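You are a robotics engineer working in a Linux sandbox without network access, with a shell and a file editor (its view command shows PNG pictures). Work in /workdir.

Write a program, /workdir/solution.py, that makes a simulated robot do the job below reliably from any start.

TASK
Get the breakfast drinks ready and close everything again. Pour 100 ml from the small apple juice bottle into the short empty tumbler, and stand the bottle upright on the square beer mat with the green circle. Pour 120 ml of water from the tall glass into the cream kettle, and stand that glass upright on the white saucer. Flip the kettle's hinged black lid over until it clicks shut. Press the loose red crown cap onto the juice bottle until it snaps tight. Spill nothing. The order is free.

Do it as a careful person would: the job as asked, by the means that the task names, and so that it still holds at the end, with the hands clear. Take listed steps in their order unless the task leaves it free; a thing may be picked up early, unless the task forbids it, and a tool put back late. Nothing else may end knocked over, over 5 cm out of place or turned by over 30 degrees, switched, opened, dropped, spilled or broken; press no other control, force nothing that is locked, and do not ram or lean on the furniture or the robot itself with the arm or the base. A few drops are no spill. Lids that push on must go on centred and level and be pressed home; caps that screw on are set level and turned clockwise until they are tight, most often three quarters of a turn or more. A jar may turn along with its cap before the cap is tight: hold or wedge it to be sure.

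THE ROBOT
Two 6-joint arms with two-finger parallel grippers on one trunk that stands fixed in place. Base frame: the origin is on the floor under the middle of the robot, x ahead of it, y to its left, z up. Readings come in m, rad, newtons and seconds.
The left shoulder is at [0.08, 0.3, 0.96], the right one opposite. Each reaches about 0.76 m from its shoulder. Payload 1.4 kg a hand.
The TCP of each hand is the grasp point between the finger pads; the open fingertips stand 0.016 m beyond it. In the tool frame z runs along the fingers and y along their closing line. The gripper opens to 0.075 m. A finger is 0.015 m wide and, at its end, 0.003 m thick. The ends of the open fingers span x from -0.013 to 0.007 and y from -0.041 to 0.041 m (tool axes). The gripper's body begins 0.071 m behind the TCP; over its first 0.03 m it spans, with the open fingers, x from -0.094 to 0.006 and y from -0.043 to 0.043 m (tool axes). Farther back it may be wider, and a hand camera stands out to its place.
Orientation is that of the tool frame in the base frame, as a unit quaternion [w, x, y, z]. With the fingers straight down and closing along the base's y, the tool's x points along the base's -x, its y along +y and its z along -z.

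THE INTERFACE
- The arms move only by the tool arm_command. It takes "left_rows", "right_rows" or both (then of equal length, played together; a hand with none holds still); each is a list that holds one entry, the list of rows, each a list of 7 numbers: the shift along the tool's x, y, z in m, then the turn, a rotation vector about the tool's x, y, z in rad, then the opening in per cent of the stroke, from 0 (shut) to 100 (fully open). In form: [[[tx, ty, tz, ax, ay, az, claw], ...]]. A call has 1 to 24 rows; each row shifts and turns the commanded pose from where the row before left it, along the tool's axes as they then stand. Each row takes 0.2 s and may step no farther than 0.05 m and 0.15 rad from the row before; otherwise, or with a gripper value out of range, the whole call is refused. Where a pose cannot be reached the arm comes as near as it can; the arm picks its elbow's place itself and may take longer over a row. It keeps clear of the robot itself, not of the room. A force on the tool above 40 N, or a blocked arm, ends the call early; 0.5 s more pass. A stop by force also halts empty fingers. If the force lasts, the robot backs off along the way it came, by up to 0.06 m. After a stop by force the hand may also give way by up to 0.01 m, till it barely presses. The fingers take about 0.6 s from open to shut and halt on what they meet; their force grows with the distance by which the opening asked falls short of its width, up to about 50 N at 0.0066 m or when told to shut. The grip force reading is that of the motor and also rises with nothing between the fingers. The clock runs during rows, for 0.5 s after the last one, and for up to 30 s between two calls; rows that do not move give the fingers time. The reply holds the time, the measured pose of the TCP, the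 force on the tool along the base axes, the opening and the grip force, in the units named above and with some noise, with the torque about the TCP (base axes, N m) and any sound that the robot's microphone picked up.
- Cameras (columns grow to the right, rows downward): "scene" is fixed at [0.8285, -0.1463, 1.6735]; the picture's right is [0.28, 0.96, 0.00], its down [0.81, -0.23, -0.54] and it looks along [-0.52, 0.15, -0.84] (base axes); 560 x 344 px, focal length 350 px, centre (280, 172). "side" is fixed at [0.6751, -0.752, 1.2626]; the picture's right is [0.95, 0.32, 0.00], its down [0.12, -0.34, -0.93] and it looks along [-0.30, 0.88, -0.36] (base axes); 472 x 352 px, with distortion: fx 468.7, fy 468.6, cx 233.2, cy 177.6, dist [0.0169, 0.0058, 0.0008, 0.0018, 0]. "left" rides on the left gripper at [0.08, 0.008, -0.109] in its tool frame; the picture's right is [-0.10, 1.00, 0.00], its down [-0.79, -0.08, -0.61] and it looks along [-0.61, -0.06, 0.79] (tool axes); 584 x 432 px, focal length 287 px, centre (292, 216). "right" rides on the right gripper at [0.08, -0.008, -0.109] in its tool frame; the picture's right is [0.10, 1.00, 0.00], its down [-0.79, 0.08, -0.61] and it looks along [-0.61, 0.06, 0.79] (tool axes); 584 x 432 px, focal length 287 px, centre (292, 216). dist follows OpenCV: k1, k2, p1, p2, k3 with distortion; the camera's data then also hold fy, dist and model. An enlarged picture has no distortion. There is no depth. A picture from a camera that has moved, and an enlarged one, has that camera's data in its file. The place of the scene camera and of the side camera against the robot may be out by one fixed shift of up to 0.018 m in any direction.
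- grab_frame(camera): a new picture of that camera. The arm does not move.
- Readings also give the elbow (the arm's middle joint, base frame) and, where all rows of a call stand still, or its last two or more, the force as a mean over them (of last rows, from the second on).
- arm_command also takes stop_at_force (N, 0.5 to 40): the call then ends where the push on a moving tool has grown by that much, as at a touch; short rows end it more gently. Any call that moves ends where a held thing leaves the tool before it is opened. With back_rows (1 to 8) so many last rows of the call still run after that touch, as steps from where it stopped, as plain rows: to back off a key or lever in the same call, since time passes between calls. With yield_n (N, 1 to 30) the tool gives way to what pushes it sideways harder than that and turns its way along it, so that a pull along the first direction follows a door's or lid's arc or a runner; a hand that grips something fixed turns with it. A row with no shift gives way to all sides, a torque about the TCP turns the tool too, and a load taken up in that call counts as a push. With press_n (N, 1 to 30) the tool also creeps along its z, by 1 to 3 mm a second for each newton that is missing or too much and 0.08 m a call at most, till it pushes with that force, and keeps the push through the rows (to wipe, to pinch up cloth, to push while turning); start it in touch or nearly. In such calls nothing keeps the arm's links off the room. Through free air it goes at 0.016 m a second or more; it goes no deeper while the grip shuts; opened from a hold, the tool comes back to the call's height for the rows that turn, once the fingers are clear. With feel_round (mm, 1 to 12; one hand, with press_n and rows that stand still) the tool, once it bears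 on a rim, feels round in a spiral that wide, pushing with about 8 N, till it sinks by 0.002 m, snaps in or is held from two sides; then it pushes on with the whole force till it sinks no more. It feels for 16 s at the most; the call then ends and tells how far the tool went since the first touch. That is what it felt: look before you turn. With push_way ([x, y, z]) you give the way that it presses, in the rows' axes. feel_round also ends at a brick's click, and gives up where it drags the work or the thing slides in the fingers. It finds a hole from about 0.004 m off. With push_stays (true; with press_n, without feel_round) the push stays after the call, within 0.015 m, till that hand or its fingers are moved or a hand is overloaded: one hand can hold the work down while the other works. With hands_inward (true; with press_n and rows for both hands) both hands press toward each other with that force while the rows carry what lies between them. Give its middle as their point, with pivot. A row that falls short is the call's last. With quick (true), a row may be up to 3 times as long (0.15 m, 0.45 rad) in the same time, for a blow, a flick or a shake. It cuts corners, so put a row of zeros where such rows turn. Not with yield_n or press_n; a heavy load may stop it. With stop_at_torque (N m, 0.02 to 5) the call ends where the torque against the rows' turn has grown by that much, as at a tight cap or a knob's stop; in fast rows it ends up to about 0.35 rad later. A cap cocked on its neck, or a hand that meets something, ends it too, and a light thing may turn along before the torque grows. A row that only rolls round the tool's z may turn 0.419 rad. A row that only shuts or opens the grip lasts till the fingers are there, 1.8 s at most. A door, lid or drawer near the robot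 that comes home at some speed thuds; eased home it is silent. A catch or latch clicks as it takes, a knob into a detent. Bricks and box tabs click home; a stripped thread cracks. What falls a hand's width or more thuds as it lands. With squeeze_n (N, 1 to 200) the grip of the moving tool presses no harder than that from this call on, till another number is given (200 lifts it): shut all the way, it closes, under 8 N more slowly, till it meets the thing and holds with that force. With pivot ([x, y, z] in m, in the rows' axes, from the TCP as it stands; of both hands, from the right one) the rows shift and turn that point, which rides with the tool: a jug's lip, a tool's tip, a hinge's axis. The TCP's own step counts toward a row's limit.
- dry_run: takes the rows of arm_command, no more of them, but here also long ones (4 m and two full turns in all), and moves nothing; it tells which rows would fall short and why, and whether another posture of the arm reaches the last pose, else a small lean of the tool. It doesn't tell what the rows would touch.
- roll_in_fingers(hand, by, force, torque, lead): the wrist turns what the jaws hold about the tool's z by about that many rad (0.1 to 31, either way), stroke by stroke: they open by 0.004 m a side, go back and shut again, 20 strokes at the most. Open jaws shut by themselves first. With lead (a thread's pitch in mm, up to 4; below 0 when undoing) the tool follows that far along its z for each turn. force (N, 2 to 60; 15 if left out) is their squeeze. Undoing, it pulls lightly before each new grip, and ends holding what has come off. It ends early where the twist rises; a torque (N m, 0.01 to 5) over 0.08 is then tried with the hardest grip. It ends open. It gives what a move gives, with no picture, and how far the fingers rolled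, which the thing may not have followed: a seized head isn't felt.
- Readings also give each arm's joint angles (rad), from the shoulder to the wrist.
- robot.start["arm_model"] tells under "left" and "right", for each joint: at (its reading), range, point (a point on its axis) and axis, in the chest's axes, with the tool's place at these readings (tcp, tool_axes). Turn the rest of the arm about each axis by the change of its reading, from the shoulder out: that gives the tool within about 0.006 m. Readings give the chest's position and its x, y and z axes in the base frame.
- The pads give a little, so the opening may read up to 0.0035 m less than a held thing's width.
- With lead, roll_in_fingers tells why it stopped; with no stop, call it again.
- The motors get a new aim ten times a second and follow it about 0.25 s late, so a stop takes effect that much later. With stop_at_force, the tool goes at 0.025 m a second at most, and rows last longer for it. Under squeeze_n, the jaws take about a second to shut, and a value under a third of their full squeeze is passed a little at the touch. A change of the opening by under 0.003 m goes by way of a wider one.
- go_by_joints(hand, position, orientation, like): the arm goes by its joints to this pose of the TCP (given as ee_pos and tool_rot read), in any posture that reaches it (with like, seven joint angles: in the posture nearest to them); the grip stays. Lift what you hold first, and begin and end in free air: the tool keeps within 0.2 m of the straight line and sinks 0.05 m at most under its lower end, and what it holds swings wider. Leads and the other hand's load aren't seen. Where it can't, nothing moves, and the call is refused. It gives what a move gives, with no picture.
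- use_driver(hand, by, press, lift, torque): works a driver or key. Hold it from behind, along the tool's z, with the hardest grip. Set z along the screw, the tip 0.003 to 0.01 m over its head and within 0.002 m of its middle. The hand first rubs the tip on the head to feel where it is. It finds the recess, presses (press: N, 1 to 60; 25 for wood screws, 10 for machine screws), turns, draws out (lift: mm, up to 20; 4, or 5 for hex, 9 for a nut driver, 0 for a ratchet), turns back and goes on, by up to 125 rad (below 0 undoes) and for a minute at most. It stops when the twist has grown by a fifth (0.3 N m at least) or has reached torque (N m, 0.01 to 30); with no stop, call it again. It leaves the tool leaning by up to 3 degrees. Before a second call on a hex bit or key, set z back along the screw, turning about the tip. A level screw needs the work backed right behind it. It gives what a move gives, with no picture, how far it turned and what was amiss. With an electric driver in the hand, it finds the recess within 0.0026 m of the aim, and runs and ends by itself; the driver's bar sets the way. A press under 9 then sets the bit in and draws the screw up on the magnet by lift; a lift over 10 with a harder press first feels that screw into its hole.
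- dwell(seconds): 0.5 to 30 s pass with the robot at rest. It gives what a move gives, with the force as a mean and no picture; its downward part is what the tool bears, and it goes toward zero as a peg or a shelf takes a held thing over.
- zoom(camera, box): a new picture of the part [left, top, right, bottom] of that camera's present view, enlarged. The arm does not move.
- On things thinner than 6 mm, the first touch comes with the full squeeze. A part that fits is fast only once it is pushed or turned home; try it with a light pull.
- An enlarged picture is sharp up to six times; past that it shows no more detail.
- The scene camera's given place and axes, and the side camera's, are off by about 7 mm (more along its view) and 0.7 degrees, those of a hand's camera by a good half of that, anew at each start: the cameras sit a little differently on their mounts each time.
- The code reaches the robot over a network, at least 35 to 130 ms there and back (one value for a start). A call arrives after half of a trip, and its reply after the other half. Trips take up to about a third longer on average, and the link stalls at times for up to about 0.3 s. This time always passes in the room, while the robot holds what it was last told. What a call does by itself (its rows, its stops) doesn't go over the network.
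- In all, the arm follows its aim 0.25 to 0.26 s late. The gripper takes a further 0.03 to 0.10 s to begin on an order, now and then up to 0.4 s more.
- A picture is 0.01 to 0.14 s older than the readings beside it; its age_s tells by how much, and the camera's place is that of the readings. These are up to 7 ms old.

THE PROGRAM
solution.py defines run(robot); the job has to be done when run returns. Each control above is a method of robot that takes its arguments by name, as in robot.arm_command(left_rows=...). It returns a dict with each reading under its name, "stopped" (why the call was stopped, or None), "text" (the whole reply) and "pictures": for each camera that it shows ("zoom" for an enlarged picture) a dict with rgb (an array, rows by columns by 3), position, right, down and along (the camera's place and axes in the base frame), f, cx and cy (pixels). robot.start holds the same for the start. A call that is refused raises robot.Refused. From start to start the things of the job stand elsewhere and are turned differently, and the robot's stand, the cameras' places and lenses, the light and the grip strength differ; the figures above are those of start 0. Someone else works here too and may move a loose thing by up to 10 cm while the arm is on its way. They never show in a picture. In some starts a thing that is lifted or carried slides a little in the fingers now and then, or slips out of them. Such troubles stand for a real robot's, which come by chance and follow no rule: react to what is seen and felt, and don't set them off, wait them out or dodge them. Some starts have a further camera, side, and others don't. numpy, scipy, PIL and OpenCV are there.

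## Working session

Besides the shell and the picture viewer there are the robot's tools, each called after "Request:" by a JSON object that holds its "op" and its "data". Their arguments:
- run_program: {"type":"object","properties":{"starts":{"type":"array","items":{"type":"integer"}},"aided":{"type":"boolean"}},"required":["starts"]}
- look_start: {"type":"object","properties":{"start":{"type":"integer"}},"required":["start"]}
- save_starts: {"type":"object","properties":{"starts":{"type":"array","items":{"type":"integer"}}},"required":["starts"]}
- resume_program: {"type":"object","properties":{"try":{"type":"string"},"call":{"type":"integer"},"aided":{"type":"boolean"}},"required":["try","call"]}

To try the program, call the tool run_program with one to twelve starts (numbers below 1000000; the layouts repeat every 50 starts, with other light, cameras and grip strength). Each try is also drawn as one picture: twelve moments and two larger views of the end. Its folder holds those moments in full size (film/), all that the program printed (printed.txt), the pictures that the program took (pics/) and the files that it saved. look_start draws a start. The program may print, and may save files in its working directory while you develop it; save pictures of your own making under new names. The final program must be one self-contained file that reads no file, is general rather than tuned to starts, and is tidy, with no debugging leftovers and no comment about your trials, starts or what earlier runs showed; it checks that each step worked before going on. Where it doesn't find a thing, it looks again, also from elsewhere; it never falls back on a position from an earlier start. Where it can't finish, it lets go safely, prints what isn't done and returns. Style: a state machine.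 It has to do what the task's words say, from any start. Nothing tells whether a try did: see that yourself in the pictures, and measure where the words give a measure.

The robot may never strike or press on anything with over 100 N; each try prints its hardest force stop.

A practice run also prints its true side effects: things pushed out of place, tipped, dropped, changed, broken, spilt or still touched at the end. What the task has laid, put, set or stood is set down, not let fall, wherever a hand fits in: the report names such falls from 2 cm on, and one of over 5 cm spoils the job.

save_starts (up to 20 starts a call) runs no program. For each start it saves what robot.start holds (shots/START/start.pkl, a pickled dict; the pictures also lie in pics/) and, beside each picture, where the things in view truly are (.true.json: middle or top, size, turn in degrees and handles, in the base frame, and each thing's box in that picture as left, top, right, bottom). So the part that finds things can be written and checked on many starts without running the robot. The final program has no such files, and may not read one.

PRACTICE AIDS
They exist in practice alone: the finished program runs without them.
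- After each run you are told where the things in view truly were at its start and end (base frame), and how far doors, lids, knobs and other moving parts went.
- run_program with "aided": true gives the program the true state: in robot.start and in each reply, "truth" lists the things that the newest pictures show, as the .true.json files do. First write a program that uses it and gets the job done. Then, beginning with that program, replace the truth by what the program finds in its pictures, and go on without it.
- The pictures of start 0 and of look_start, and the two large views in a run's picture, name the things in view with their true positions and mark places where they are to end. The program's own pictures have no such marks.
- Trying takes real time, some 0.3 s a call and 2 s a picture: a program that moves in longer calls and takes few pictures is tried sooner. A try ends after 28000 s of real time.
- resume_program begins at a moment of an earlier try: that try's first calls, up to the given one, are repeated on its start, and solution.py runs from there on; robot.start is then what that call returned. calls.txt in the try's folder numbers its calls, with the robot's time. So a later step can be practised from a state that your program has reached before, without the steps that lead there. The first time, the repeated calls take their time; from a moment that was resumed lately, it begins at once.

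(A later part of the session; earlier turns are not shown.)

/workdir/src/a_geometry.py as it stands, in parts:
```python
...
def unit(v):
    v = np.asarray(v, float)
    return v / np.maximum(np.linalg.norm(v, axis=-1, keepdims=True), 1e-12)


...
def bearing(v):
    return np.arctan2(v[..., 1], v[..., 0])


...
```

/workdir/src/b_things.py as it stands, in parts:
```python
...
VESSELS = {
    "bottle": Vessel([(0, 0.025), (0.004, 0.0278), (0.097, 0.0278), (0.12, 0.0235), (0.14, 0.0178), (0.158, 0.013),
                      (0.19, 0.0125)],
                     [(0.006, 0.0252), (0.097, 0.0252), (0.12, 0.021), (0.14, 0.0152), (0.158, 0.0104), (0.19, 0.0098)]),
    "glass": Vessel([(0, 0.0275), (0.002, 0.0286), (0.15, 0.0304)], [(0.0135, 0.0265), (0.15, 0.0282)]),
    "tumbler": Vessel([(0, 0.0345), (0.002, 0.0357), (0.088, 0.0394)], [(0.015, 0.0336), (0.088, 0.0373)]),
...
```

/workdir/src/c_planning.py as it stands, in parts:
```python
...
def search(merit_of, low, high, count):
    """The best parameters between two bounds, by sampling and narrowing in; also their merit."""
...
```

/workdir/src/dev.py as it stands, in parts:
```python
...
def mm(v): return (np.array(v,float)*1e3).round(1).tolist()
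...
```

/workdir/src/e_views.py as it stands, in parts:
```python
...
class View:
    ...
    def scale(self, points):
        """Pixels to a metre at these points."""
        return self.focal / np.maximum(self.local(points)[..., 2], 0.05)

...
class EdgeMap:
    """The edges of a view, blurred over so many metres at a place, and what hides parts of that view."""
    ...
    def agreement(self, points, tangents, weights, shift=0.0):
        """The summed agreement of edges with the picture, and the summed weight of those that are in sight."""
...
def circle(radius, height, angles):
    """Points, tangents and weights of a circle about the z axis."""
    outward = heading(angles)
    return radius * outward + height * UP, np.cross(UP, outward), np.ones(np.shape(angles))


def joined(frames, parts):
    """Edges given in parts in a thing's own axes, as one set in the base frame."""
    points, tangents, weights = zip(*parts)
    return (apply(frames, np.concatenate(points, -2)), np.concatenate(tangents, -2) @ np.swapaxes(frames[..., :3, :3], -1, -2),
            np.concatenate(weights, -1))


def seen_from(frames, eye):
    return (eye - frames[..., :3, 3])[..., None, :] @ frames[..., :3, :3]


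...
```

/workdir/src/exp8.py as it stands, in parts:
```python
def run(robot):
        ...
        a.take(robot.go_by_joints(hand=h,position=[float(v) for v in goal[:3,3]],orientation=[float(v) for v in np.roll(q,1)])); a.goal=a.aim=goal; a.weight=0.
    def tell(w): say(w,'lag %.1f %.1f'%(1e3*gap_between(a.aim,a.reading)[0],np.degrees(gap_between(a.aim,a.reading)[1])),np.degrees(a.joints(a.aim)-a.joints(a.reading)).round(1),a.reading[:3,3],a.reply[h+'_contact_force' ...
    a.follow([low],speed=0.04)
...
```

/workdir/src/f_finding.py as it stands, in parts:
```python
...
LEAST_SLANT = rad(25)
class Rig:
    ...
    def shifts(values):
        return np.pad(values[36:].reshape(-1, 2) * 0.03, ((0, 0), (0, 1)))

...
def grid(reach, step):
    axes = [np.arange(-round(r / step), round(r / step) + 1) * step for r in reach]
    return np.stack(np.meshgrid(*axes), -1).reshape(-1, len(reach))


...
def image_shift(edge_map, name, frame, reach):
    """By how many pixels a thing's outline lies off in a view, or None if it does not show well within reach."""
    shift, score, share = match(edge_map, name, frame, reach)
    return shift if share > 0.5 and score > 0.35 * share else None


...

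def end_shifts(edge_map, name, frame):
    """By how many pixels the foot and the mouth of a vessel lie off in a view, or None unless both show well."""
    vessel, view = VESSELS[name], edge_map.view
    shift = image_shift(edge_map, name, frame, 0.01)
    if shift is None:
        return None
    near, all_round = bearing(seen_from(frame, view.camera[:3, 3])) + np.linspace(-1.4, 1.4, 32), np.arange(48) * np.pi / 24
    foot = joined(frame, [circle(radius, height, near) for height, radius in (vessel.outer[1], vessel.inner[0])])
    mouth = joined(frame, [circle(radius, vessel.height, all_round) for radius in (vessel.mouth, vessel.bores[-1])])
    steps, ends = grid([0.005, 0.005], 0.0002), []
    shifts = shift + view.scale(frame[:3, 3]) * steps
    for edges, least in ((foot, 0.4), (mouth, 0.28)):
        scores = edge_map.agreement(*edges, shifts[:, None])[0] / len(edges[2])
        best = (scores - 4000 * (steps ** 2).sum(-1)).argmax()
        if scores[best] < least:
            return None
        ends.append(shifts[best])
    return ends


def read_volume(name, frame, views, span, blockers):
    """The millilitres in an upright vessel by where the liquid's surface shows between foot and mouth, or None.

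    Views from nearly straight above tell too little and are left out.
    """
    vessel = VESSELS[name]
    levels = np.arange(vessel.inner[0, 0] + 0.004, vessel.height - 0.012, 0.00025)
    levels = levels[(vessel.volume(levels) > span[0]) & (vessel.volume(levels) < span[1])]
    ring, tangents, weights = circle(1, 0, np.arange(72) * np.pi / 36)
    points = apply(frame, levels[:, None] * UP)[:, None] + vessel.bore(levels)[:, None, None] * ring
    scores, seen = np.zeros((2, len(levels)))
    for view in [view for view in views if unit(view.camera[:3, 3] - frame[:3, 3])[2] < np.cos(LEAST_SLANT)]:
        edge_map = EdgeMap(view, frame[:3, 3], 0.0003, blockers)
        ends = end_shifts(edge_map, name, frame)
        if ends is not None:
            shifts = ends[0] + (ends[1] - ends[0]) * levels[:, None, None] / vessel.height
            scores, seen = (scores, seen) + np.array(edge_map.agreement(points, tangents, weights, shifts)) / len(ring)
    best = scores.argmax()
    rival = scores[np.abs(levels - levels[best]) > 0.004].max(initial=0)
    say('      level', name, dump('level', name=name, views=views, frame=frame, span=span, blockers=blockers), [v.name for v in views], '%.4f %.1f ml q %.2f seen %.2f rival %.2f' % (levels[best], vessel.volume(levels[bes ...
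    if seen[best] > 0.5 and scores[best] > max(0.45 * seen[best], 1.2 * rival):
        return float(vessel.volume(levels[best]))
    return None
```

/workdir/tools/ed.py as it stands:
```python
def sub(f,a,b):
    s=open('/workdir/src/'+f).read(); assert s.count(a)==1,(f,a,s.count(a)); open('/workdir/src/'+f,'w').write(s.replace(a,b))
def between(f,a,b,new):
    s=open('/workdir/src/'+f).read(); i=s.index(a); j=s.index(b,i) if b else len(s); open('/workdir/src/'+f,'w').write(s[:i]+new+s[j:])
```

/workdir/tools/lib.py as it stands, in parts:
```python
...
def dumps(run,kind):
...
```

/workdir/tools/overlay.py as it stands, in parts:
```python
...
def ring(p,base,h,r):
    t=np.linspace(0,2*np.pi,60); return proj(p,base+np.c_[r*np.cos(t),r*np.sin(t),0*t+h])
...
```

View /workdir/view/m.png

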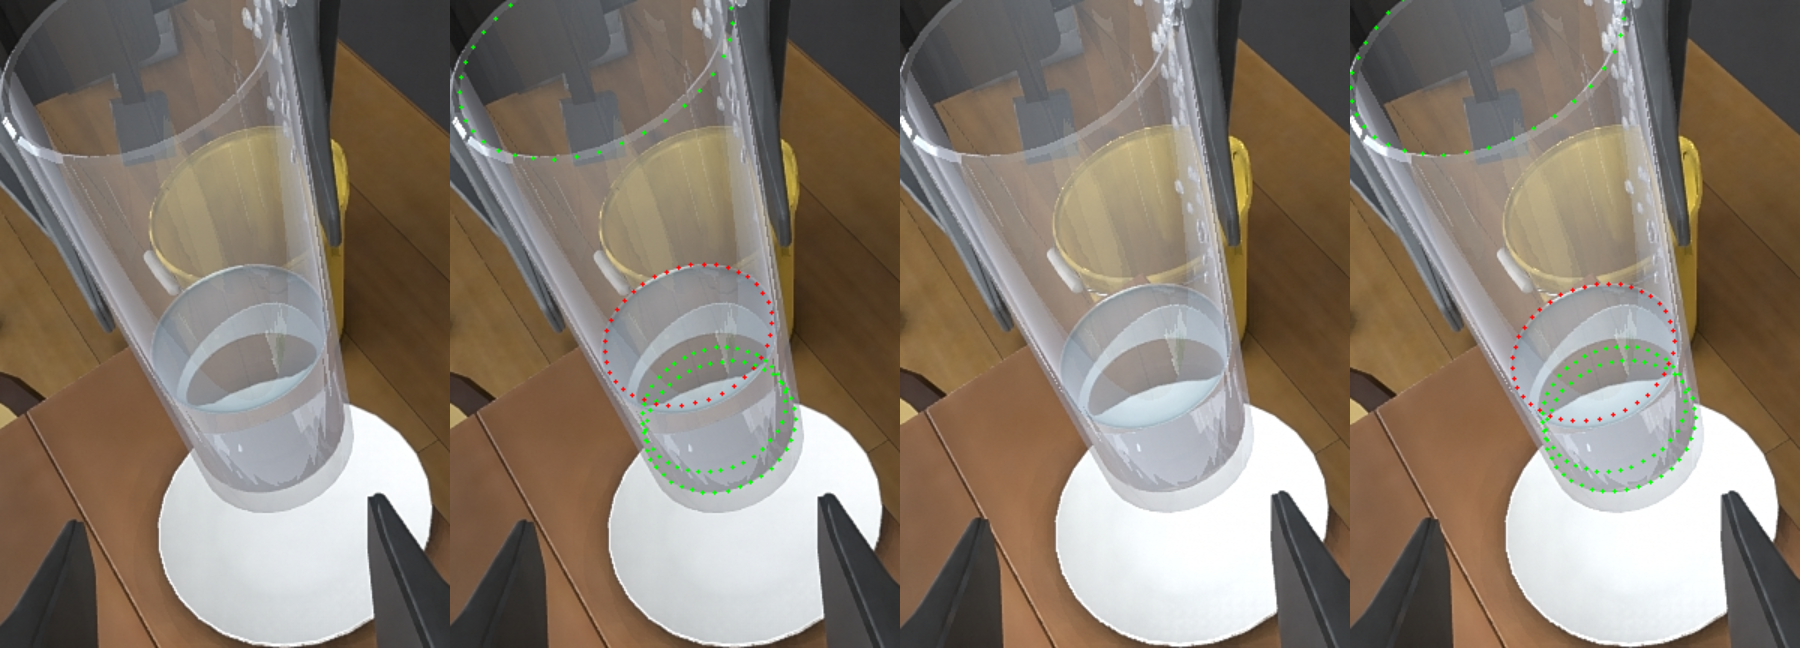

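```bash
cd /workdir; cat tools/lib.py | head -40; cat > /tmp/g1.py <<'E'
exec(open('/workdir/tools/lib.py').read())
import glob,pickle
def dump(*a,**k): pass
old=end_shifts
def parts(edge_map,name,frame):
    vessel, view = VESSELS[name], edge_map.view
    shift = image_shift(edge_map, name, frame, 0.01)
    if shift is None: return None
    near, all_round = bearing(seen_from(frame, view.camera[:3, 3])) + np.linspace(-1.4, 1.4, 32), np.arange(48) * np.pi / 24
    steps=grid([0.012,0.012],0.0003); shifts=shift+view.scale(frame[:3,3])*steps
    S=[edge_map.agreement(*joined(frame,[circle(r,h,near)]),shifts[:,None])[0]/32 for h,r in (vessel.outer[1],vessel.inner[0])]
    d2=(steps**2).sum(-1); near5=np.abs(steps).max(-1)<=0.005
    a=np.argmax((S[0]+S[1])/2-4000*d2-9*~near5); b=np.argmax(np.minimum(*S)+(S[0]+S[1])/2-1500*d2)
    return [(mm(steps[k]),round(S[0][k],2),round(S[1][k],2)) for k in (a,b)], np.linalg.norm(steps[a]-steps[b])
for pat in sys.argv[1:]:
  for r in sorted(glob.glob('/workdir/runs/'+pat)):
    run=r.split('/')[-1]; seen=set()
    for kind in ('level','final'):
      for e in dumps(run,kind):
        for v in e['views']:
            if (v.index,e['name']) in seen or unit(v.camera[:3,3]-e['frame'][:3,3])[2]>np.cos(LEAST_SLANT): continue
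            seen.add((v.index,e['name']))
            p=parts(EdgeMap(v,e['frame'][:3,3],0.0003,e['blockers']),e['name'],e['frame'])
            if p: print(run,kind,e['call'],e['name'],v.name,'DIFF' if p[1]>0.001 else 'same',*p[0][0],'|',*p[0][1],flush=True)
E
(OMP_NUM_THREADS=1 python3 /tmp/g1.py '045_start[12]*' '026_start[01]*' > /tmp/a.txt &  OMP_NUM_THREADS=1 python3 /tmp/g1.py '045_start[35]*' '026_start[267]*' > /tmp/b.txt; wait); cat /tmp/a.txt /tmp/b.txt > /tmp/ab.txt; wc -l /tmp/ab.txt; grep DIFF /tmp/ab.txt; for n in glass tumbler bottle; do echo $n; grep " $n " /tmp/ab.txt | grep same | awk '{m=($NF<$(NF-1))?$NF:$(NF-1); printf "%.1f\n", m}' | sort -n | uniq -c | tr '\n' ';'; echo; done
```

```text
import sys,os; sys.path.insert(0,'/workdir/tools')
from runio import load,pics
from mont import mont
from truth import truth,start
import pickle,glob,time
for _f in os.environ.get('MODS','a_geometry b_things c_planning d_arm e_views f_finding g_table h_job').split():
    exec(compile(open('/workdir/src/%s.py'%_f).read(),_f,'exec'))
np.set_printoptions(precision=2,suppress=True,linewidth=220)
_d=open('/workdir/src/dev.py').read()
exec(_d[_d.index('NAMES='):_d.index('#END')])
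def say(*a): pass
TRUE={};LAST={}
def rd(r,h):
    w,x,y,z=r[h+'_tool_rot']; return pose(r[h+'_ee_pos'],Rotation.from_quat([x,y,z,w]).as_matrix())
def dots(im,px,col=(0,255,255),k=1,r=1):
    for u in np.reshape(px,(-1,2)):
        if np.all(np.abs(u)<5000): cv2.circle(im,tuple(int(v) for v in ((u+0.5)*k-0.5)*16),int(r*16),col,-1,cv2.LINE_AA,4)
    return im
def survey_views(run):
    P=pics(run); V=[]; st=load(run)[0][2]
    for p in P:
        if p['i']==0: continue
        v=View(p['cam'],p); v.zoomed=p['zoom']; v.state=p['state']
        if v.name in SIDE:
            r=rd(p['state'],v.name); v.joints=Chain(v.name).joints(r); v.on_tool=np.linalg.inv(r)@v.given
        B=[]
        for h in SIDE:
            c,r=Chain(h).balls(Chain(h).joints(rd(p['state'],h)),hand_balls(p['state'][h+'_width'])); B.append(np.column_stack([c,r]))
        v.robot_balls=np.vstack(B); V.append(v)
    return V,{h:Chain(h).joints(rd(st,h)) for h in SIDE}
def dumps(run,kind):
    f='/workdir/runs/%s/dump.pkl'%run
    if not os.path.exists(f): return
    from PIL import Image
    L=load(run); fh=open(f,'rb')
    while True:
        try: e=pickle.load(fh)
        except Exception: break
        if e['kind']!=kind: continue
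        V=[]
255 /tmp/ab.txt
045_start18 level 36 bottle scene DIFF [0.6, 3.0] 0.38 0.82 | [3.6, 0.3] 0.52 0.5
045_start18 level 174 tumbler scene DIFF [-0.9, 1.5] 0.09 0.16 | [0.3, -6.9] 0.18 0.31
045_start18 level 181 tumbler scene DIFF [-0.9, 1.5] 0.09 0.17 | [0.3, -6.9] 0.17 0.31
045_start18 level 204 tumbler scene DIFF [-0.9, 1.5] 0.09 0.16 | [0.3, -7.2] 0.18 0.31
045_start18 level 211 tumbler scene DIFF [-0.9, 1.5] 0.09 0.16 | [0.3, -6.9] 0.18 0.3
045_start18 final 288 tumbler scene DIFF [-0.9, 1.5] 0.09 0.16 | [0.3, -7.2] 0.18 0.3
045_start27 level 39 bottle right DIFF [-0.3, 0.3] 0.73 0.31 | [2.4, -1.8] 0.44 0.62
045_start28 level 77 tumbler scene DIFF [-0.6, -2.4] 0.12 0.22 | [2.1, -8.4] 0.21 0.36
045_start28 level 84 tumbler scene DIFF [-0.6, -2.4] 0.12 0.22 | [2.1, -8.4] 0.21 0.36
045_start28 level 107 tumbler scene DIFF [0.0, 0.6] 0.11 0.17 | [2.1, -8.4] 0.2 0.27
045_start28 level 114 tumbler scene DIFF [0.0, 0.6] 0.11 0.18 | [2.1, -8.4] 0.2 0.27
045_start28 final 280 tumbler scene DIFF [0.0, 0.6] 0.11 0.17 | [2.1, -8.4] 0.2 0.26
045_start29 level 36 bottle scene DIFF [-0.3, 3.6] 0.41 0.8 | [2.1, 2.7] 0.53 0.54
026_start12 final 129 bottle right DIFF [0.9, -0.3] 0.75 0.29 | [2.4, -2.7] 0.56 0.56
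026_start15 level 36 bottle scene DIFF [-2.1, 2.4] 0.43 0.82 | [1.2, 2.4] 0.51 0.67
026_start15 final 115 bottle right DIFF [0.6, 1.8] 0.86 0.41 | [1.5, 1.2] 0.56 0.59
026_start16 level 36 bottle scene DIFF [1.2, 0.3] 0.64 0.22 | [-0.9, 3.0] 0.4 0.46
026_start18 level 36 bottle scene DIFF [-0.3, 3.3] 0.38 0.83 | [2.4, 0.6] 0.52 0.5
026_start18 level 173 tumbler scene DIFF [-0.9, 1.5] 0.09 0.16 | [0.6, -6.6] 0.19 0.27
026_start18 level 189 tumbler scene DIFF [-1.8, -1.5] 0.09 0.18 | [0.6, -6.6] 0.19 0.29
026_start18 level 205 tumbler scene DIFF [-1.8, -1.5] 0.09 0.18 | [0.6, -6.6] 0.19 0.3
026_start18 level 222 tumbler scene DIFF [-0.9, 1.5] 0.09 0.16 | [0.6, -6.6] 0.19 0.31
026_start18 level 226 tumbler scene DIFF [-0.9, 1.5] 0.1 0.16 | [0.6, -6.6] 0.19 0.3
026_start18 final 238 tumbler scene DIFF [-0.9, 1.5] 0.09 0.15 | [0.6, -6.6] 0.19 0.3
026_start18 final 248 bottle right DIFF [4.2, 1.8] 0.58 0.25 | [7.8, 3.0] 0.6 0.6
045_start3 level 36 bottle scene DIFF [1.2, 0.6] 0.6 0.3 | [1.5, 3.0] 0.41 0.49
045_start3 level 230 glass left DIFF [0.3, -0.3] 0.93 0.13 | [3.0, 7.8] 0.88 0.88
045_start3 level 259 glass left DIFF [0.3, 0.0] 0.9 0.16 | [2.7, 7.8] 0.86 0.88
045_start30 level 38 bottle left DIFF [2.4, -1.8] 0.19 0.52 | [-0.3, -0.6] 0.28 0.33
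045_start30 level 41 bottle right DIFF [1.8, -2.4] 0.5 0.51 | [-6.0, 6.0] 0.56 0.55
045_start31 level 38 bottle left DIFF [-0.3, 1.5] 0.72 0.4 | [-5.1, -1.5] 0.59 0.58
045_start33 level 36 bottle scene DIFF [-1.2, 2.4] 0.48 0.78 | [1.2, 3.0] 0.55 0.66
045_start34 level 38 bottle left DIFF [-1.2, 1.2] 0.78 0.19 | [-2.7, -1.8] 0.39 0.48
045_start5 level 207 tumbler scene DIFF [-0.3, 1.5] 0.35 0.58 | [0.3, -8.7] 0.48 0.74
026_start20 level 39 bottle right DIFF [2.4, 0.3] 0.67 0.31 | [4.8, -2.4] 0.41 0.5
026_start7 final 108 glass left DIFF [-0.9, -0.3] 0.9 0.2 | [5.1, 5.4] 0.8 0.81
glass
      2 0.0;      1 0.3;      5 0.5;     16 0.6;     13 0.7;     36 0.8;     38 0.9;
tumbler
      4 0.4;     10 0.5;     34 0.6;     18 0.7;     17 0.8;
bottle
      1 0.0;      2 0.1;      2 0.3;      3 0.4;      5 0.5;      7 0.6;      4 0.7;      1 0.8;
```

```bash
cd /workdir; cat > /tmp/e6.py <<'E'
exec(open('tools/ed.py').read())
between('f_finding.py','def end_shifts','def read_volume','''def end_shifts(edge_map, name, frame):
    """By how many pixels the foot and the mouth of a vessel lie off in a view, or None unless both show well.

    Each has an outer and an inner edge; both have to match, lest one be taken for the other.
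    """
    vessel, view = VESSELS[name], edge_map.view
    shift = image_shift(edge_map, name, frame, 0.01)
    if shift is None:
        return None
    near, all_round = bearing(seen_from(frame, view.camera[:3, 3])) + np.linspace(-1.4, 1.4, 32), np.arange(48) * np.pi / 24
    foot = [circle(radius, height, near) for height, radius in (vessel.outer[1], vessel.inner[0])]
    mouth = [circle(radius, vessel.height, all_round) for radius in (vessel.mouth, vessel.bores[-1])]
    steps, ends = grid([0.01, 0.01], 0.00025), []
    shifts = shift + view.scale(frame[:3, 3]) * steps
    for rings, least in ((foot, 0.38), (mouth, 0.24)):
        outer, inner = (edge_map.agreement(*joined(frame, [ring]), shifts[:, None])[0] / len(ring[0][..., 0].T) for ring in rings)
        scores = (outer + inner + 2 * np.minimum(outer, inner)) / 4
        best = (scores - 4000 * (steps ** 2).sum(-1)).argmax()
        if scores[best] < least:
            return None
        ends.append(shifts[best])
    return ends


''')
E
cp src/f_finding.py /tmp/f_old.py; python3 /tmp/e6.py; python3 - <<'E'
s=open('/workdir/src/f_finding.py').read()
s=s.replace("outer, inner = (edge_map.agreement(*joined(frame, [ring]), shifts[:, None])[0] / len(ring[0][..., 0].T) for ring in rings)","outer, inner = (edge_map.agreement(*joined(frame, [ring]), shifts[:, None])[0] / ring[2].size for ring in rings)")
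open('/workdir/src/f_finding.py','w').write(s)
E
cat > /tmp/g2.py <<'E'
exec(open('/workdir/tools/lib.py').read())
import glob
def dump(*a,**k): pass
new=end_shifts; s=open('/tmp/f_old.py').read(); exec(s[s.index('def end_shifts'):s.index('def read_volume')]); old=end_shifts
for pat in sys.argv[1:]:
  for r in sorted(glob.glob('/workdir/runs/'+pat)):
    run=r.split('/')[-1]; seen=set()
    for kind in ('level','final'):
      for e in dumps(run,kind):
        for v in e['views']:
            if (v.index,e['name']) in seen: continue
            seen.add((v.index,e['name'])); out=[]
            for end_shifts in (old,new): out.append(read_volume(e['name'],e['frame'],[v],e.get('span',(30,160)),e['blockers']) or -1)
            print(run,kind,e['call'],e['name'],v.name,'%.1f %.1f'%tuple(out),flush=True)
E
(OMP_NUM_THREADS=1 python3 /tmp/g2.py '045_start[12]*' '026_start[01]*' > /tmp/a.txt &  OMP_NUM_THREADS=1 python3 /tmp/g2.py '045_start[35]*' '026_start[267]*' > /tmp/b.txt; wait); cat /tmp/a.txt /tmp/b.txt > /tmp/ab.txt; wc -l /tmp/ab.txt; awk '{d=$6-$7; if (d>2||d<-2) print}' /tmp/ab.txt; W=200 tools/lg 045_start34 0 400 "presence|locate" | sed -n '/STATE take_cap/,/capped/p' | grep -v "  press \(2\|4\|6\|10\|12\|14\) \|lower 0.0\(32\|22\|14\|09\|05\)" | cut -c1-200
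```

```text
293 /tmp/ab.txt
045_start18 final 288 tumbler right 102.6 105.5
045_start24 level 95 glass scene 76.8 79.6
045_start25 final 288 glass left 78.5 76.2
045_start29 final 289 tumbler right 94.9 97.8
026_start12 level 36 bottle scene 220.2 -1.0
026_start12 level 105 tumbler scene 99.7 102.6
026_start12 final 118 tumbler scene 99.7 102.6
026_start16 level 36 bottle scene 217.4 219.9
026_start16 final 150 glass left -1.0 76.2
045_start3 level 230 glass left 97.4 108.9
045_start3 level 259 glass left 75.1 90.5
045_start34 final 324 tumbler right 94.9 97.8
045_start5 level 207 tumbler scene 70.3 67.5
045_start5 level 225 tumbler scene 103.6 100.7
045_start5 final 302 tumbler scene 103.6 100.7
026_start23 level 37 glass scene 196.3 -1.0
[124] STATE take_cap cap t 184.6
[125] locate cap ['scene'] reach 0.035 moved [0.0, 0.0, 0.0] q 0.95 seen 0.67 err [-2.6, -0.6]
[125] presence cap q 0.85 seen 0.67 ratio 1.00
[126] locate kettle ['scene'] reach 0.035 moved [1.4, -0.8, 0.0] q 0.72 seen 1.00 err [-2.2, -2.3, 1.4]
[126] presence kettle q 0.71 seen 1.00 ratio 1.00
[127] locate glass ['scene'] reach 0.035 moved [-0.6, 1.2, 0.0] q 0.82 seen 1.00 err [-1.6, -1.1]
[127] presence glass q 0.77 seen 1.00 ratio 1.00
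[128] locate tumbler ['scene'] reach 0.035 moved [0.0, 1.2, 0.0] q 0.75 seen 1.00 err [-1.6, 1.1]
[128] presence tumbler q 0.71 seen 1.00 ratio 1.00
[129] locate bottle ['scene'] reach 0.035 moved [-2.0, -1.4, 0.0] q 0.74 seen 0.90 err [-3.3, 0.9]
[129] presence bottle q 0.66 seen 0.90 ratio 1.00
[129] cap plan left [2.2] pitch 0
[132] locate cap ['scene', 'left'] reach 0.035 moved [0.6, 0.6, 0.0] q 0.82 seen 1.69 err [-2.0, 0.0]
[132] presence cap q 0.83 seen 1.67 ratio 1.00
[135] locate cap ['scene', 'left'] reach 0.035 moved [2.0, 2.6, 0.0] q 0.78 seen 1.21 err [-0.6, 2.0]
[135] presence cap q 0.76 seen 1.21 ratio 1.00
[136] locate cap ['left'] reach 0.012 moved [2.0, 2.6, 0.0] q 0.85 seen 1.00 err [-0.6, 2.0]
[138] grasp cap width 0.0286 tool err [-0.4, 0.1, 0.3]
[139] cap in hand [3.8, 1.8, 0.0] q 0.84 grip [-7.1, 1.8, 14.9] err [-0.7, 1.3, -1.0, 'tilt 0.0/1']
[140] STATE carry_cap cap t 200.2
[145] locate bottle ['scene', 'left'] reach 0.035 moved [0.0, -3.2, 0.0] q 0.62 seen 1.88 err [-1.3, -0.9]
[145] presence bottle q 0.62 seen 1.90 ratio 0.98
[146] cap in hand [-0.0, -0.8, -2.4] q 0.73 grip [-7.1, 1.0, 17.3] err [-0.4, -2.8, -3.8, 'tilt 0.1/1']
[146] STATE aim_cap cap t 208.7
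[148] mouth [1.8, -2.4, 0.0] q 0.79 seen 0.67 err [0.5, -0.1] cap err [0.2, -1.7, -3.4, 'tilt 0.1/1']
[150] mouth [0.2, -0.6, 0.0] q 0.74 seen 0.51 err [0.7, -0.7] cap err [0.1, -2.4, -4.2, 'tilt 0.3/1']
[154] lower 0.003 model [-0.4, 0.6, 1.2] true cap-mouth ([0.0, 2.0, 5.0], 1, 0)
[155] lower 0.003 model [-0.6, 0.2, 1.1] true cap-mouth ([0.0, 2.0, 5.0], 1, 0)
[156] lower 0.003 model [-0.9, 0.2, 1.7] true cap-mouth ([0.0, 2.0, 5.0], 1, 0)
[157] lower 0.003 model [0.5, -0.1, 3.6] true cap-mouth ([1.0, 1.0, 7.0], 1, 0)
[157] STATE press_cap cap t 219.9
[158] lower -0.006 model [1.6, -0.8, -3.0] true cap-mouth ([2.0, 1.0, 1.0], 1, 0)
[159] press 2 model [-0.1, 0.0, 0.1] true cap-mouth ([2.0, 1.0, 1.0], 2, 0)
[160] press 4 model [0.1, -0.3, 0.1] true cap-mouth ([2.0, 1.0, 1.0], 2, 0)
[161] press 6 model [0.2, -0.3, 0.0] true cap-mouth ([2.0, 1.0, 1.0], 2, 0)
[162] press 8 model [0.3, 0.1, -0.0] true cap-mouth ([3.0, 1.0, 1.0], 2, 0)
[165] cap in hand [0.2, 0.0, -0.0] q 0.76 grip [-7.3, 1.0, 17.3] err [0.5, -2.0, -3.5, 'tilt 0.3/1']
[165] STATE aim_cap cap t 232.3
[167] mouth [-1.0, -1.0, 0.0] q 0.62 seen 0.62 err [-0.3, -1.7] cap err [0.6, -2.4, -3.4, 'tilt 0.4/1']
[169] mouth [0.0, -0.4, 0.0] q 0.65 seen 0.51 err [-0.3, -2.1] cap err [-0.1, -2.5, -3.1, 'tilt 0.3/1']
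[173] lower 0.003 model [-0.2, -0.3, 3.7] true cap-mouth ([-1.0, 0.0, 4.0], 1, 0)
[173] STATE press_cap cap t 240.4
[174] lower -0.006 model [2.3, -0.3, -0.4] true cap-mouth ([2.0, 0.0, 1.0], 2, 0)
[175] press 2 model [0.3, 0.4, -0.1] true cap-mouth ([2.0, 0.0, 1.0], 2, 0)
[176] press 4 model [0.4, -0.5, 0.1] true cap-mouth ([2.0, 0.0, 1.0], 2, 0)
[177] press 6 model [0.6, -0.0, 0.1] true cap-mouth ([2.0, 0.0, 1.0], 2, 0)
[178] press 8 model [0.6, -0.2, 0.3] true cap-mouth ([2.0, 0.0, -0.0], 2, 0)
[179] press 10 model [0.7, -0.0, 0.3] true cap-mouth ([2.0, 0.0, -0.0], 1, 0)
[180] press 12 model [0.6, -0.3, 0.2] true cap-mouth ([2.0, 0.0, -0.0], 1, 0)
[181] press 14 model [0.8, 0.3, 0.3] true cap-mouth ([2.0, 0.0, -0.0], 1, 0)
[182] press 16 model [0.9, 0.2, 0.5] true cap-mouth ([3.0, 0.0, -0.0], 1, 0)
[185] cap in hand [0.0, 0.2, -0.0] q 0.64 grip [-7.3, 1.2, 17.3] err [0.5, -2.4, -3.2, 'tilt 0.6/1']
[185] STATE aim_cap cap t 260.1
[187] mouth [-0.2, 0.2, 0.0] q 0.63 seen 0.69 err [-0.5, -1.9] cap err [0.4, -3.3, -4.1, 'tilt 0.8/1']
[189] mouth [0.2, 0.4, 0.0] q 0.68 seen 0.51 err [-0.3, -1.5] cap err [0.2, -2.3, -2.9, 'tilt 1.0/1']
[193] lower 0.003 model [-0.3, -0.2, 2.3] true cap-mouth ([-1.0, 0.0, 3.0], 1, 0)
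[193] STATE press_cap cap t 268.1
[194] lower -0.006 model [0.4, -0.1, -3.4] true cap-mouth ([-1.0, 0.0, -3.0], 0, 0)
[195] press 2 model [0.3, 0.5, -0.0] true cap-mouth ([0.0, 0.0, -3.0], 0, 0)
[196] press 4 model [0.8, 0.5, -0.1] true cap-mouth ([0.0, 0.0, -3.0], 0, 0)
[197] press 6 model [0.9, 0.1, -0.0] true cap-mouth ([0.0, 0.0, -3.0], 0, 0)
[198] press 8 model [1.0, 0.5, 0.2] true cap-mouth ([0.0, 0.0, -3.0], 0, 0)
[201] cap in hand [0.2, -0.2, 0.0] q 0.61 grip [-7.5, 1.0, 17.3] err [0.1, -2.0, -4.1, 'tilt 0.9/1']
[201] STATE aim_cap cap t 280.5
[203] mouth [-0.6, -1.0, -0.0] q 0.52 seen 0.68 err [-1.5, -3.3] cap err [-0.2, -3.6, -3.3, 'tilt 0.5/1']
[205] mouth [0.2, -0.4, 0.0] q 0.58 seen 0.51 err [-1.3, -3.7] cap err [-0.4, -3.4, -3.6, 'tilt 0.5/1']
[209] lower 0.003 model [0.6, 0.2, 2.6] true cap-mouth ([0.0, -1.0, -1.0], 1, 0)
[210] lower 0.003 model [0.3, -0.3, 3.3] true cap-mouth ([0.0, -1.0, -0.0], 1, 0)
[210] STATE press_cap cap t 289.6
[211] lower -0.006 model [2.4, 0.4, -0.1] true cap-mouth ([1.0, 0.0, -4.0], 1, 0)
[212] press 2 model [-1.4, -0.2, -0.3] true cap-mouth ([0.0, 0.0, -3.0], 1, 0)
[213] press 4 model [-0.8, 0.5, -0.3] true cap-mouth ([0.0, 0.0, -3.0], 1, 0)
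[214] press 6 model [-0.7, 0.5, -0.2] true cap-mouth ([0.0, 0.0, -3.0], 1, 0)
[215] REPLY arm_command None ['heard: snap']
[215] press 8 model [-1.2, -0.8, -0.9] true cap-mouth ([0.0, 0.0, -4.0], 0, 0)
[218] capped ([0.0, 0.0, -4.0], 0, 0)
```

```bash
cd /workdir; cat > /tmp/c1.py <<'E'
import sys,glob,re
for pat in sys.argv[1:]:
  for r in sorted(glob.glob('/workdir/runs/'+pat)):
    L=open(r+'/out.txt').read().split('\n'); prev=None; cur=None; out=[]
    for l in L:
        if 'lower 0.003' in l: prev=l.split('model')[1].replace('true cap-mouth','T').replace('.0,',',').replace('.0]',']'); n=cur
        if 'lower -0.006' in l: cur=[prev,l.split('model')[1].replace('true cap-mouth','T').replace('.0,',',').replace('.0]',']'),0,'']; out.append(cur)
        m=re.search(r' press (\d+) model',l)
        if m: cur[2]=m[1]
        if 'heard: snap' in l and cur: cur[3]='SNAP'
    for c in out: print(r[-11:].replace('start',''),'%-42s ->%-42s'%(c[0],c[1]),c[2],c[3])
E
python3 /tmp/c1.py '045_*' '020_*'
```

```text
045_18  [-0.1, 0.1, 1.7] T ([-1, 0, 2], 1, 0)     -> [-0.1, 0.2, 0.1] T ([-1, 0, -0], 1, 0)    8 SNAP
045_24  [-0.1, -0.3, 2.8] T ([-2, 0, 5], 1, 0)    -> [0.1, 0.9, -2.7] T ([-2, 1, -0], 1, 0)    8 
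045_24  [0.1, 0.3, 2.7] T ([0, -1, 3], 1, 0)      -> [2.4, -0.2, 0.2] T ([2, -1, -0], 1, 0)    14 SNAP
045_25  [-0.2, 0.6, 2.4] T ([-1, 0, 3], 1, 0)     -> [1.5, -0.2, -4.1] T ([0, 0, -3], 1, 0)    8 SNAP
045_25  [0.5, 0.1, 3.6] T ([1, 0, -0], 1, 0)      -> [-1, -0.1, -1.1] T ([0, 0, -4], 1, 0)     2 
045_27  [1.4, 0.1, 4] T ([0, -1, 4], 2, 0)        -> [-0.1, -0.9, -3.1] T ([-1, -1, -3], 2, 0) 8 SNAP
045_28  [0.1, -0.2, 2.9] T ([-1, 0, 4], 1, 0)     -> [1.2, -0.2, -4.2] T ([0, 0, -3], 1, 0)    8 SNAP
045_29  [0.2, -0.1, 3.9] T ([-1, 0, 5], 0, 0)     -> [3.9, -0.3, -1.2] T ([0, 0, -1], 1, 1)    8 SNAP
/045_3  [0, 0, 2.5] T ([-1, -1, 2], 1, 0)         -> [4.1, 1.9, 0.5] T ([1, 0, -1], 2, 1)      8 SNAP
045_30  [-0, 0, 3] T ([0, 0, 2], 1, 0)            -> [1.3, -0.2, 0.7] T ([1, 0, -0], 1, 0)     8 SNAP
045_31  [0.1, 0.2, 2.8] T ([-2, 0, 4], 2, 0)      -> [-0.1, -0.5, -1] T ([-2, 0, -0], 2, 0)    8 SNAP
045_33  [-0.2, 0.3, 1.2] T ([0, 2, 3], 1, 0)      -> [-0, 0.2, -2] T ([0, 1, 1], 1, 0)         8 
045_33  [-0.3, -0.3, 1.7] T ([-1, 0, 2], 1, 0)    -> [0.7, -0.2, -3.2] T ([0, 0, -3], 1, 0)    8 
045_33  [0.1, 0.1, 4.1] T ([-1, -2, 1], 1, 0)     -> [5.2, 2.8, 2.4] T ([1, 0, -1], 2, 2)      6 SNAP
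045_34  [0.5, -0.1, 3.6] T ([1, 1, 7], 1, 0)      -> [1.6, -0.8, -3] T ([2, 1, 1], 1, 0)       8 
045_34  [-0.2, -0.3, 3.7] T ([-1, 0, 4], 1, 0)    -> [2.3, -0.3, -0.4] T ([2, 0, 1], 2, 0)     16 
045_34  [-0.3, -0.2, 2.3] T ([-1, 0, 3], 1, 0)    -> [0.4, -0.1, -3.4] T ([-1, 0, -3], 0, 0)   8 
045_34  [0.3, -0.3, 3.3] T ([0, -1, -0], 1, 0)    -> [2.4, 0.4, -0.1] T ([1, 0, -4], 1, 0)     8 SNAP
/045_5  [0, 0.1, 2.9] T ([-1, 0, 3], 1, 0)        -> [5.2, -1.4, -0.5] T ([1, -1, -1], 2, 2)   8 SNAP
/020_1  [0.3, 0.1, 3.1] T ([1, 0, 4], 1, 0)       -> [2.5, 0.1, -0.5] T ([3, 0, -0], 1, 0)     12 SNAP
020_17  [0.7, 0.2, 3.2] T ([1, 1, 2], 0, 0)       -> [-0, -0.7, -2.1] T ([0, 1, -3], 0, 0)     8 SNAP
020_20  [-0.1, 0.3, 2.8] T ([-2, 0, 4], 1, 0)     -> [0.8, 0.3, -0.6] T ([-1, 1, -0], 1, 0)    8 SNAP
020_22  [-0.2, -0.3, 1.9] T ([0, -2, -0], 1, 0)   -> [1.4, 0, 1.6] T ([1, -1, -0], 1, 0)       8 
020_22  [-0.5, 0.2, 2.6] T ([-2, 1, 3], 1, 0)     -> [1.5, -0.2, 0.1] T ([-1, 1, -1], 0, 1)    10 SNAP
020_26  [-0.1, -0.2, 2.8] T ([0, 0, 3], 1, 0)     -> [0.4, -0, -3.3] T ([1, 0, -3], 1, 0)      8 SNAP
020_29  [-0.2, -0.2, 2] T ([-2, 1, 3], 1, 0)      -> [1.6, -0, -4.6] T ([0, 0, -3], 1, 0)      8 
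020_29  [-0.2, 0, 3.6] T ([1, -1, -0], 1, 0)      -> [0.1, -0.2, 2.6] T ([1, -1, -0], 1, 0)    6 SNAP
/020_3  [0.1, -0, 1.6] T ([0, 0, 2], 2, 0)        -> [0.6, 0.3, -3.1] T ([0, 0, -3], 2, 0)     8 SNAP
020_34  [0.3, 0.1, 4.4] T ([1, 0, 6], 1, 0)       -> [-0.4, 0.5, -4.7] T ([0, 1, -3], 1, 0)    6 SNAP
/020_5  [-0.3, 0.1, 2.9] T ([0, 1, 3], 1, 0)      -> [0.6, 0.5, -3.6] T ([1, 1, -3], 1, 0)     8 SNAP
/020_9  [1.6, -0.2, 6.4] T ([0, -1, 7], 1, 0)     -> [1.2, 0.4, -3.2] T ([-1, 0, -3], 1, 0)    8 
/020_9  [0.6, 0.1, 3.4] T ([2, -1, -0], 2, 0)     -> [0.6, -0.1, 3] T ([2, -1, 1], 1, 0)       8 
/020_9  [0.1, 0.6, 6.7] T ([1, 0, 7], 3, 0)       -> [1.3, -0.6, 0] T ([2, 0, -0], 2, 0)       16 SNAP
```

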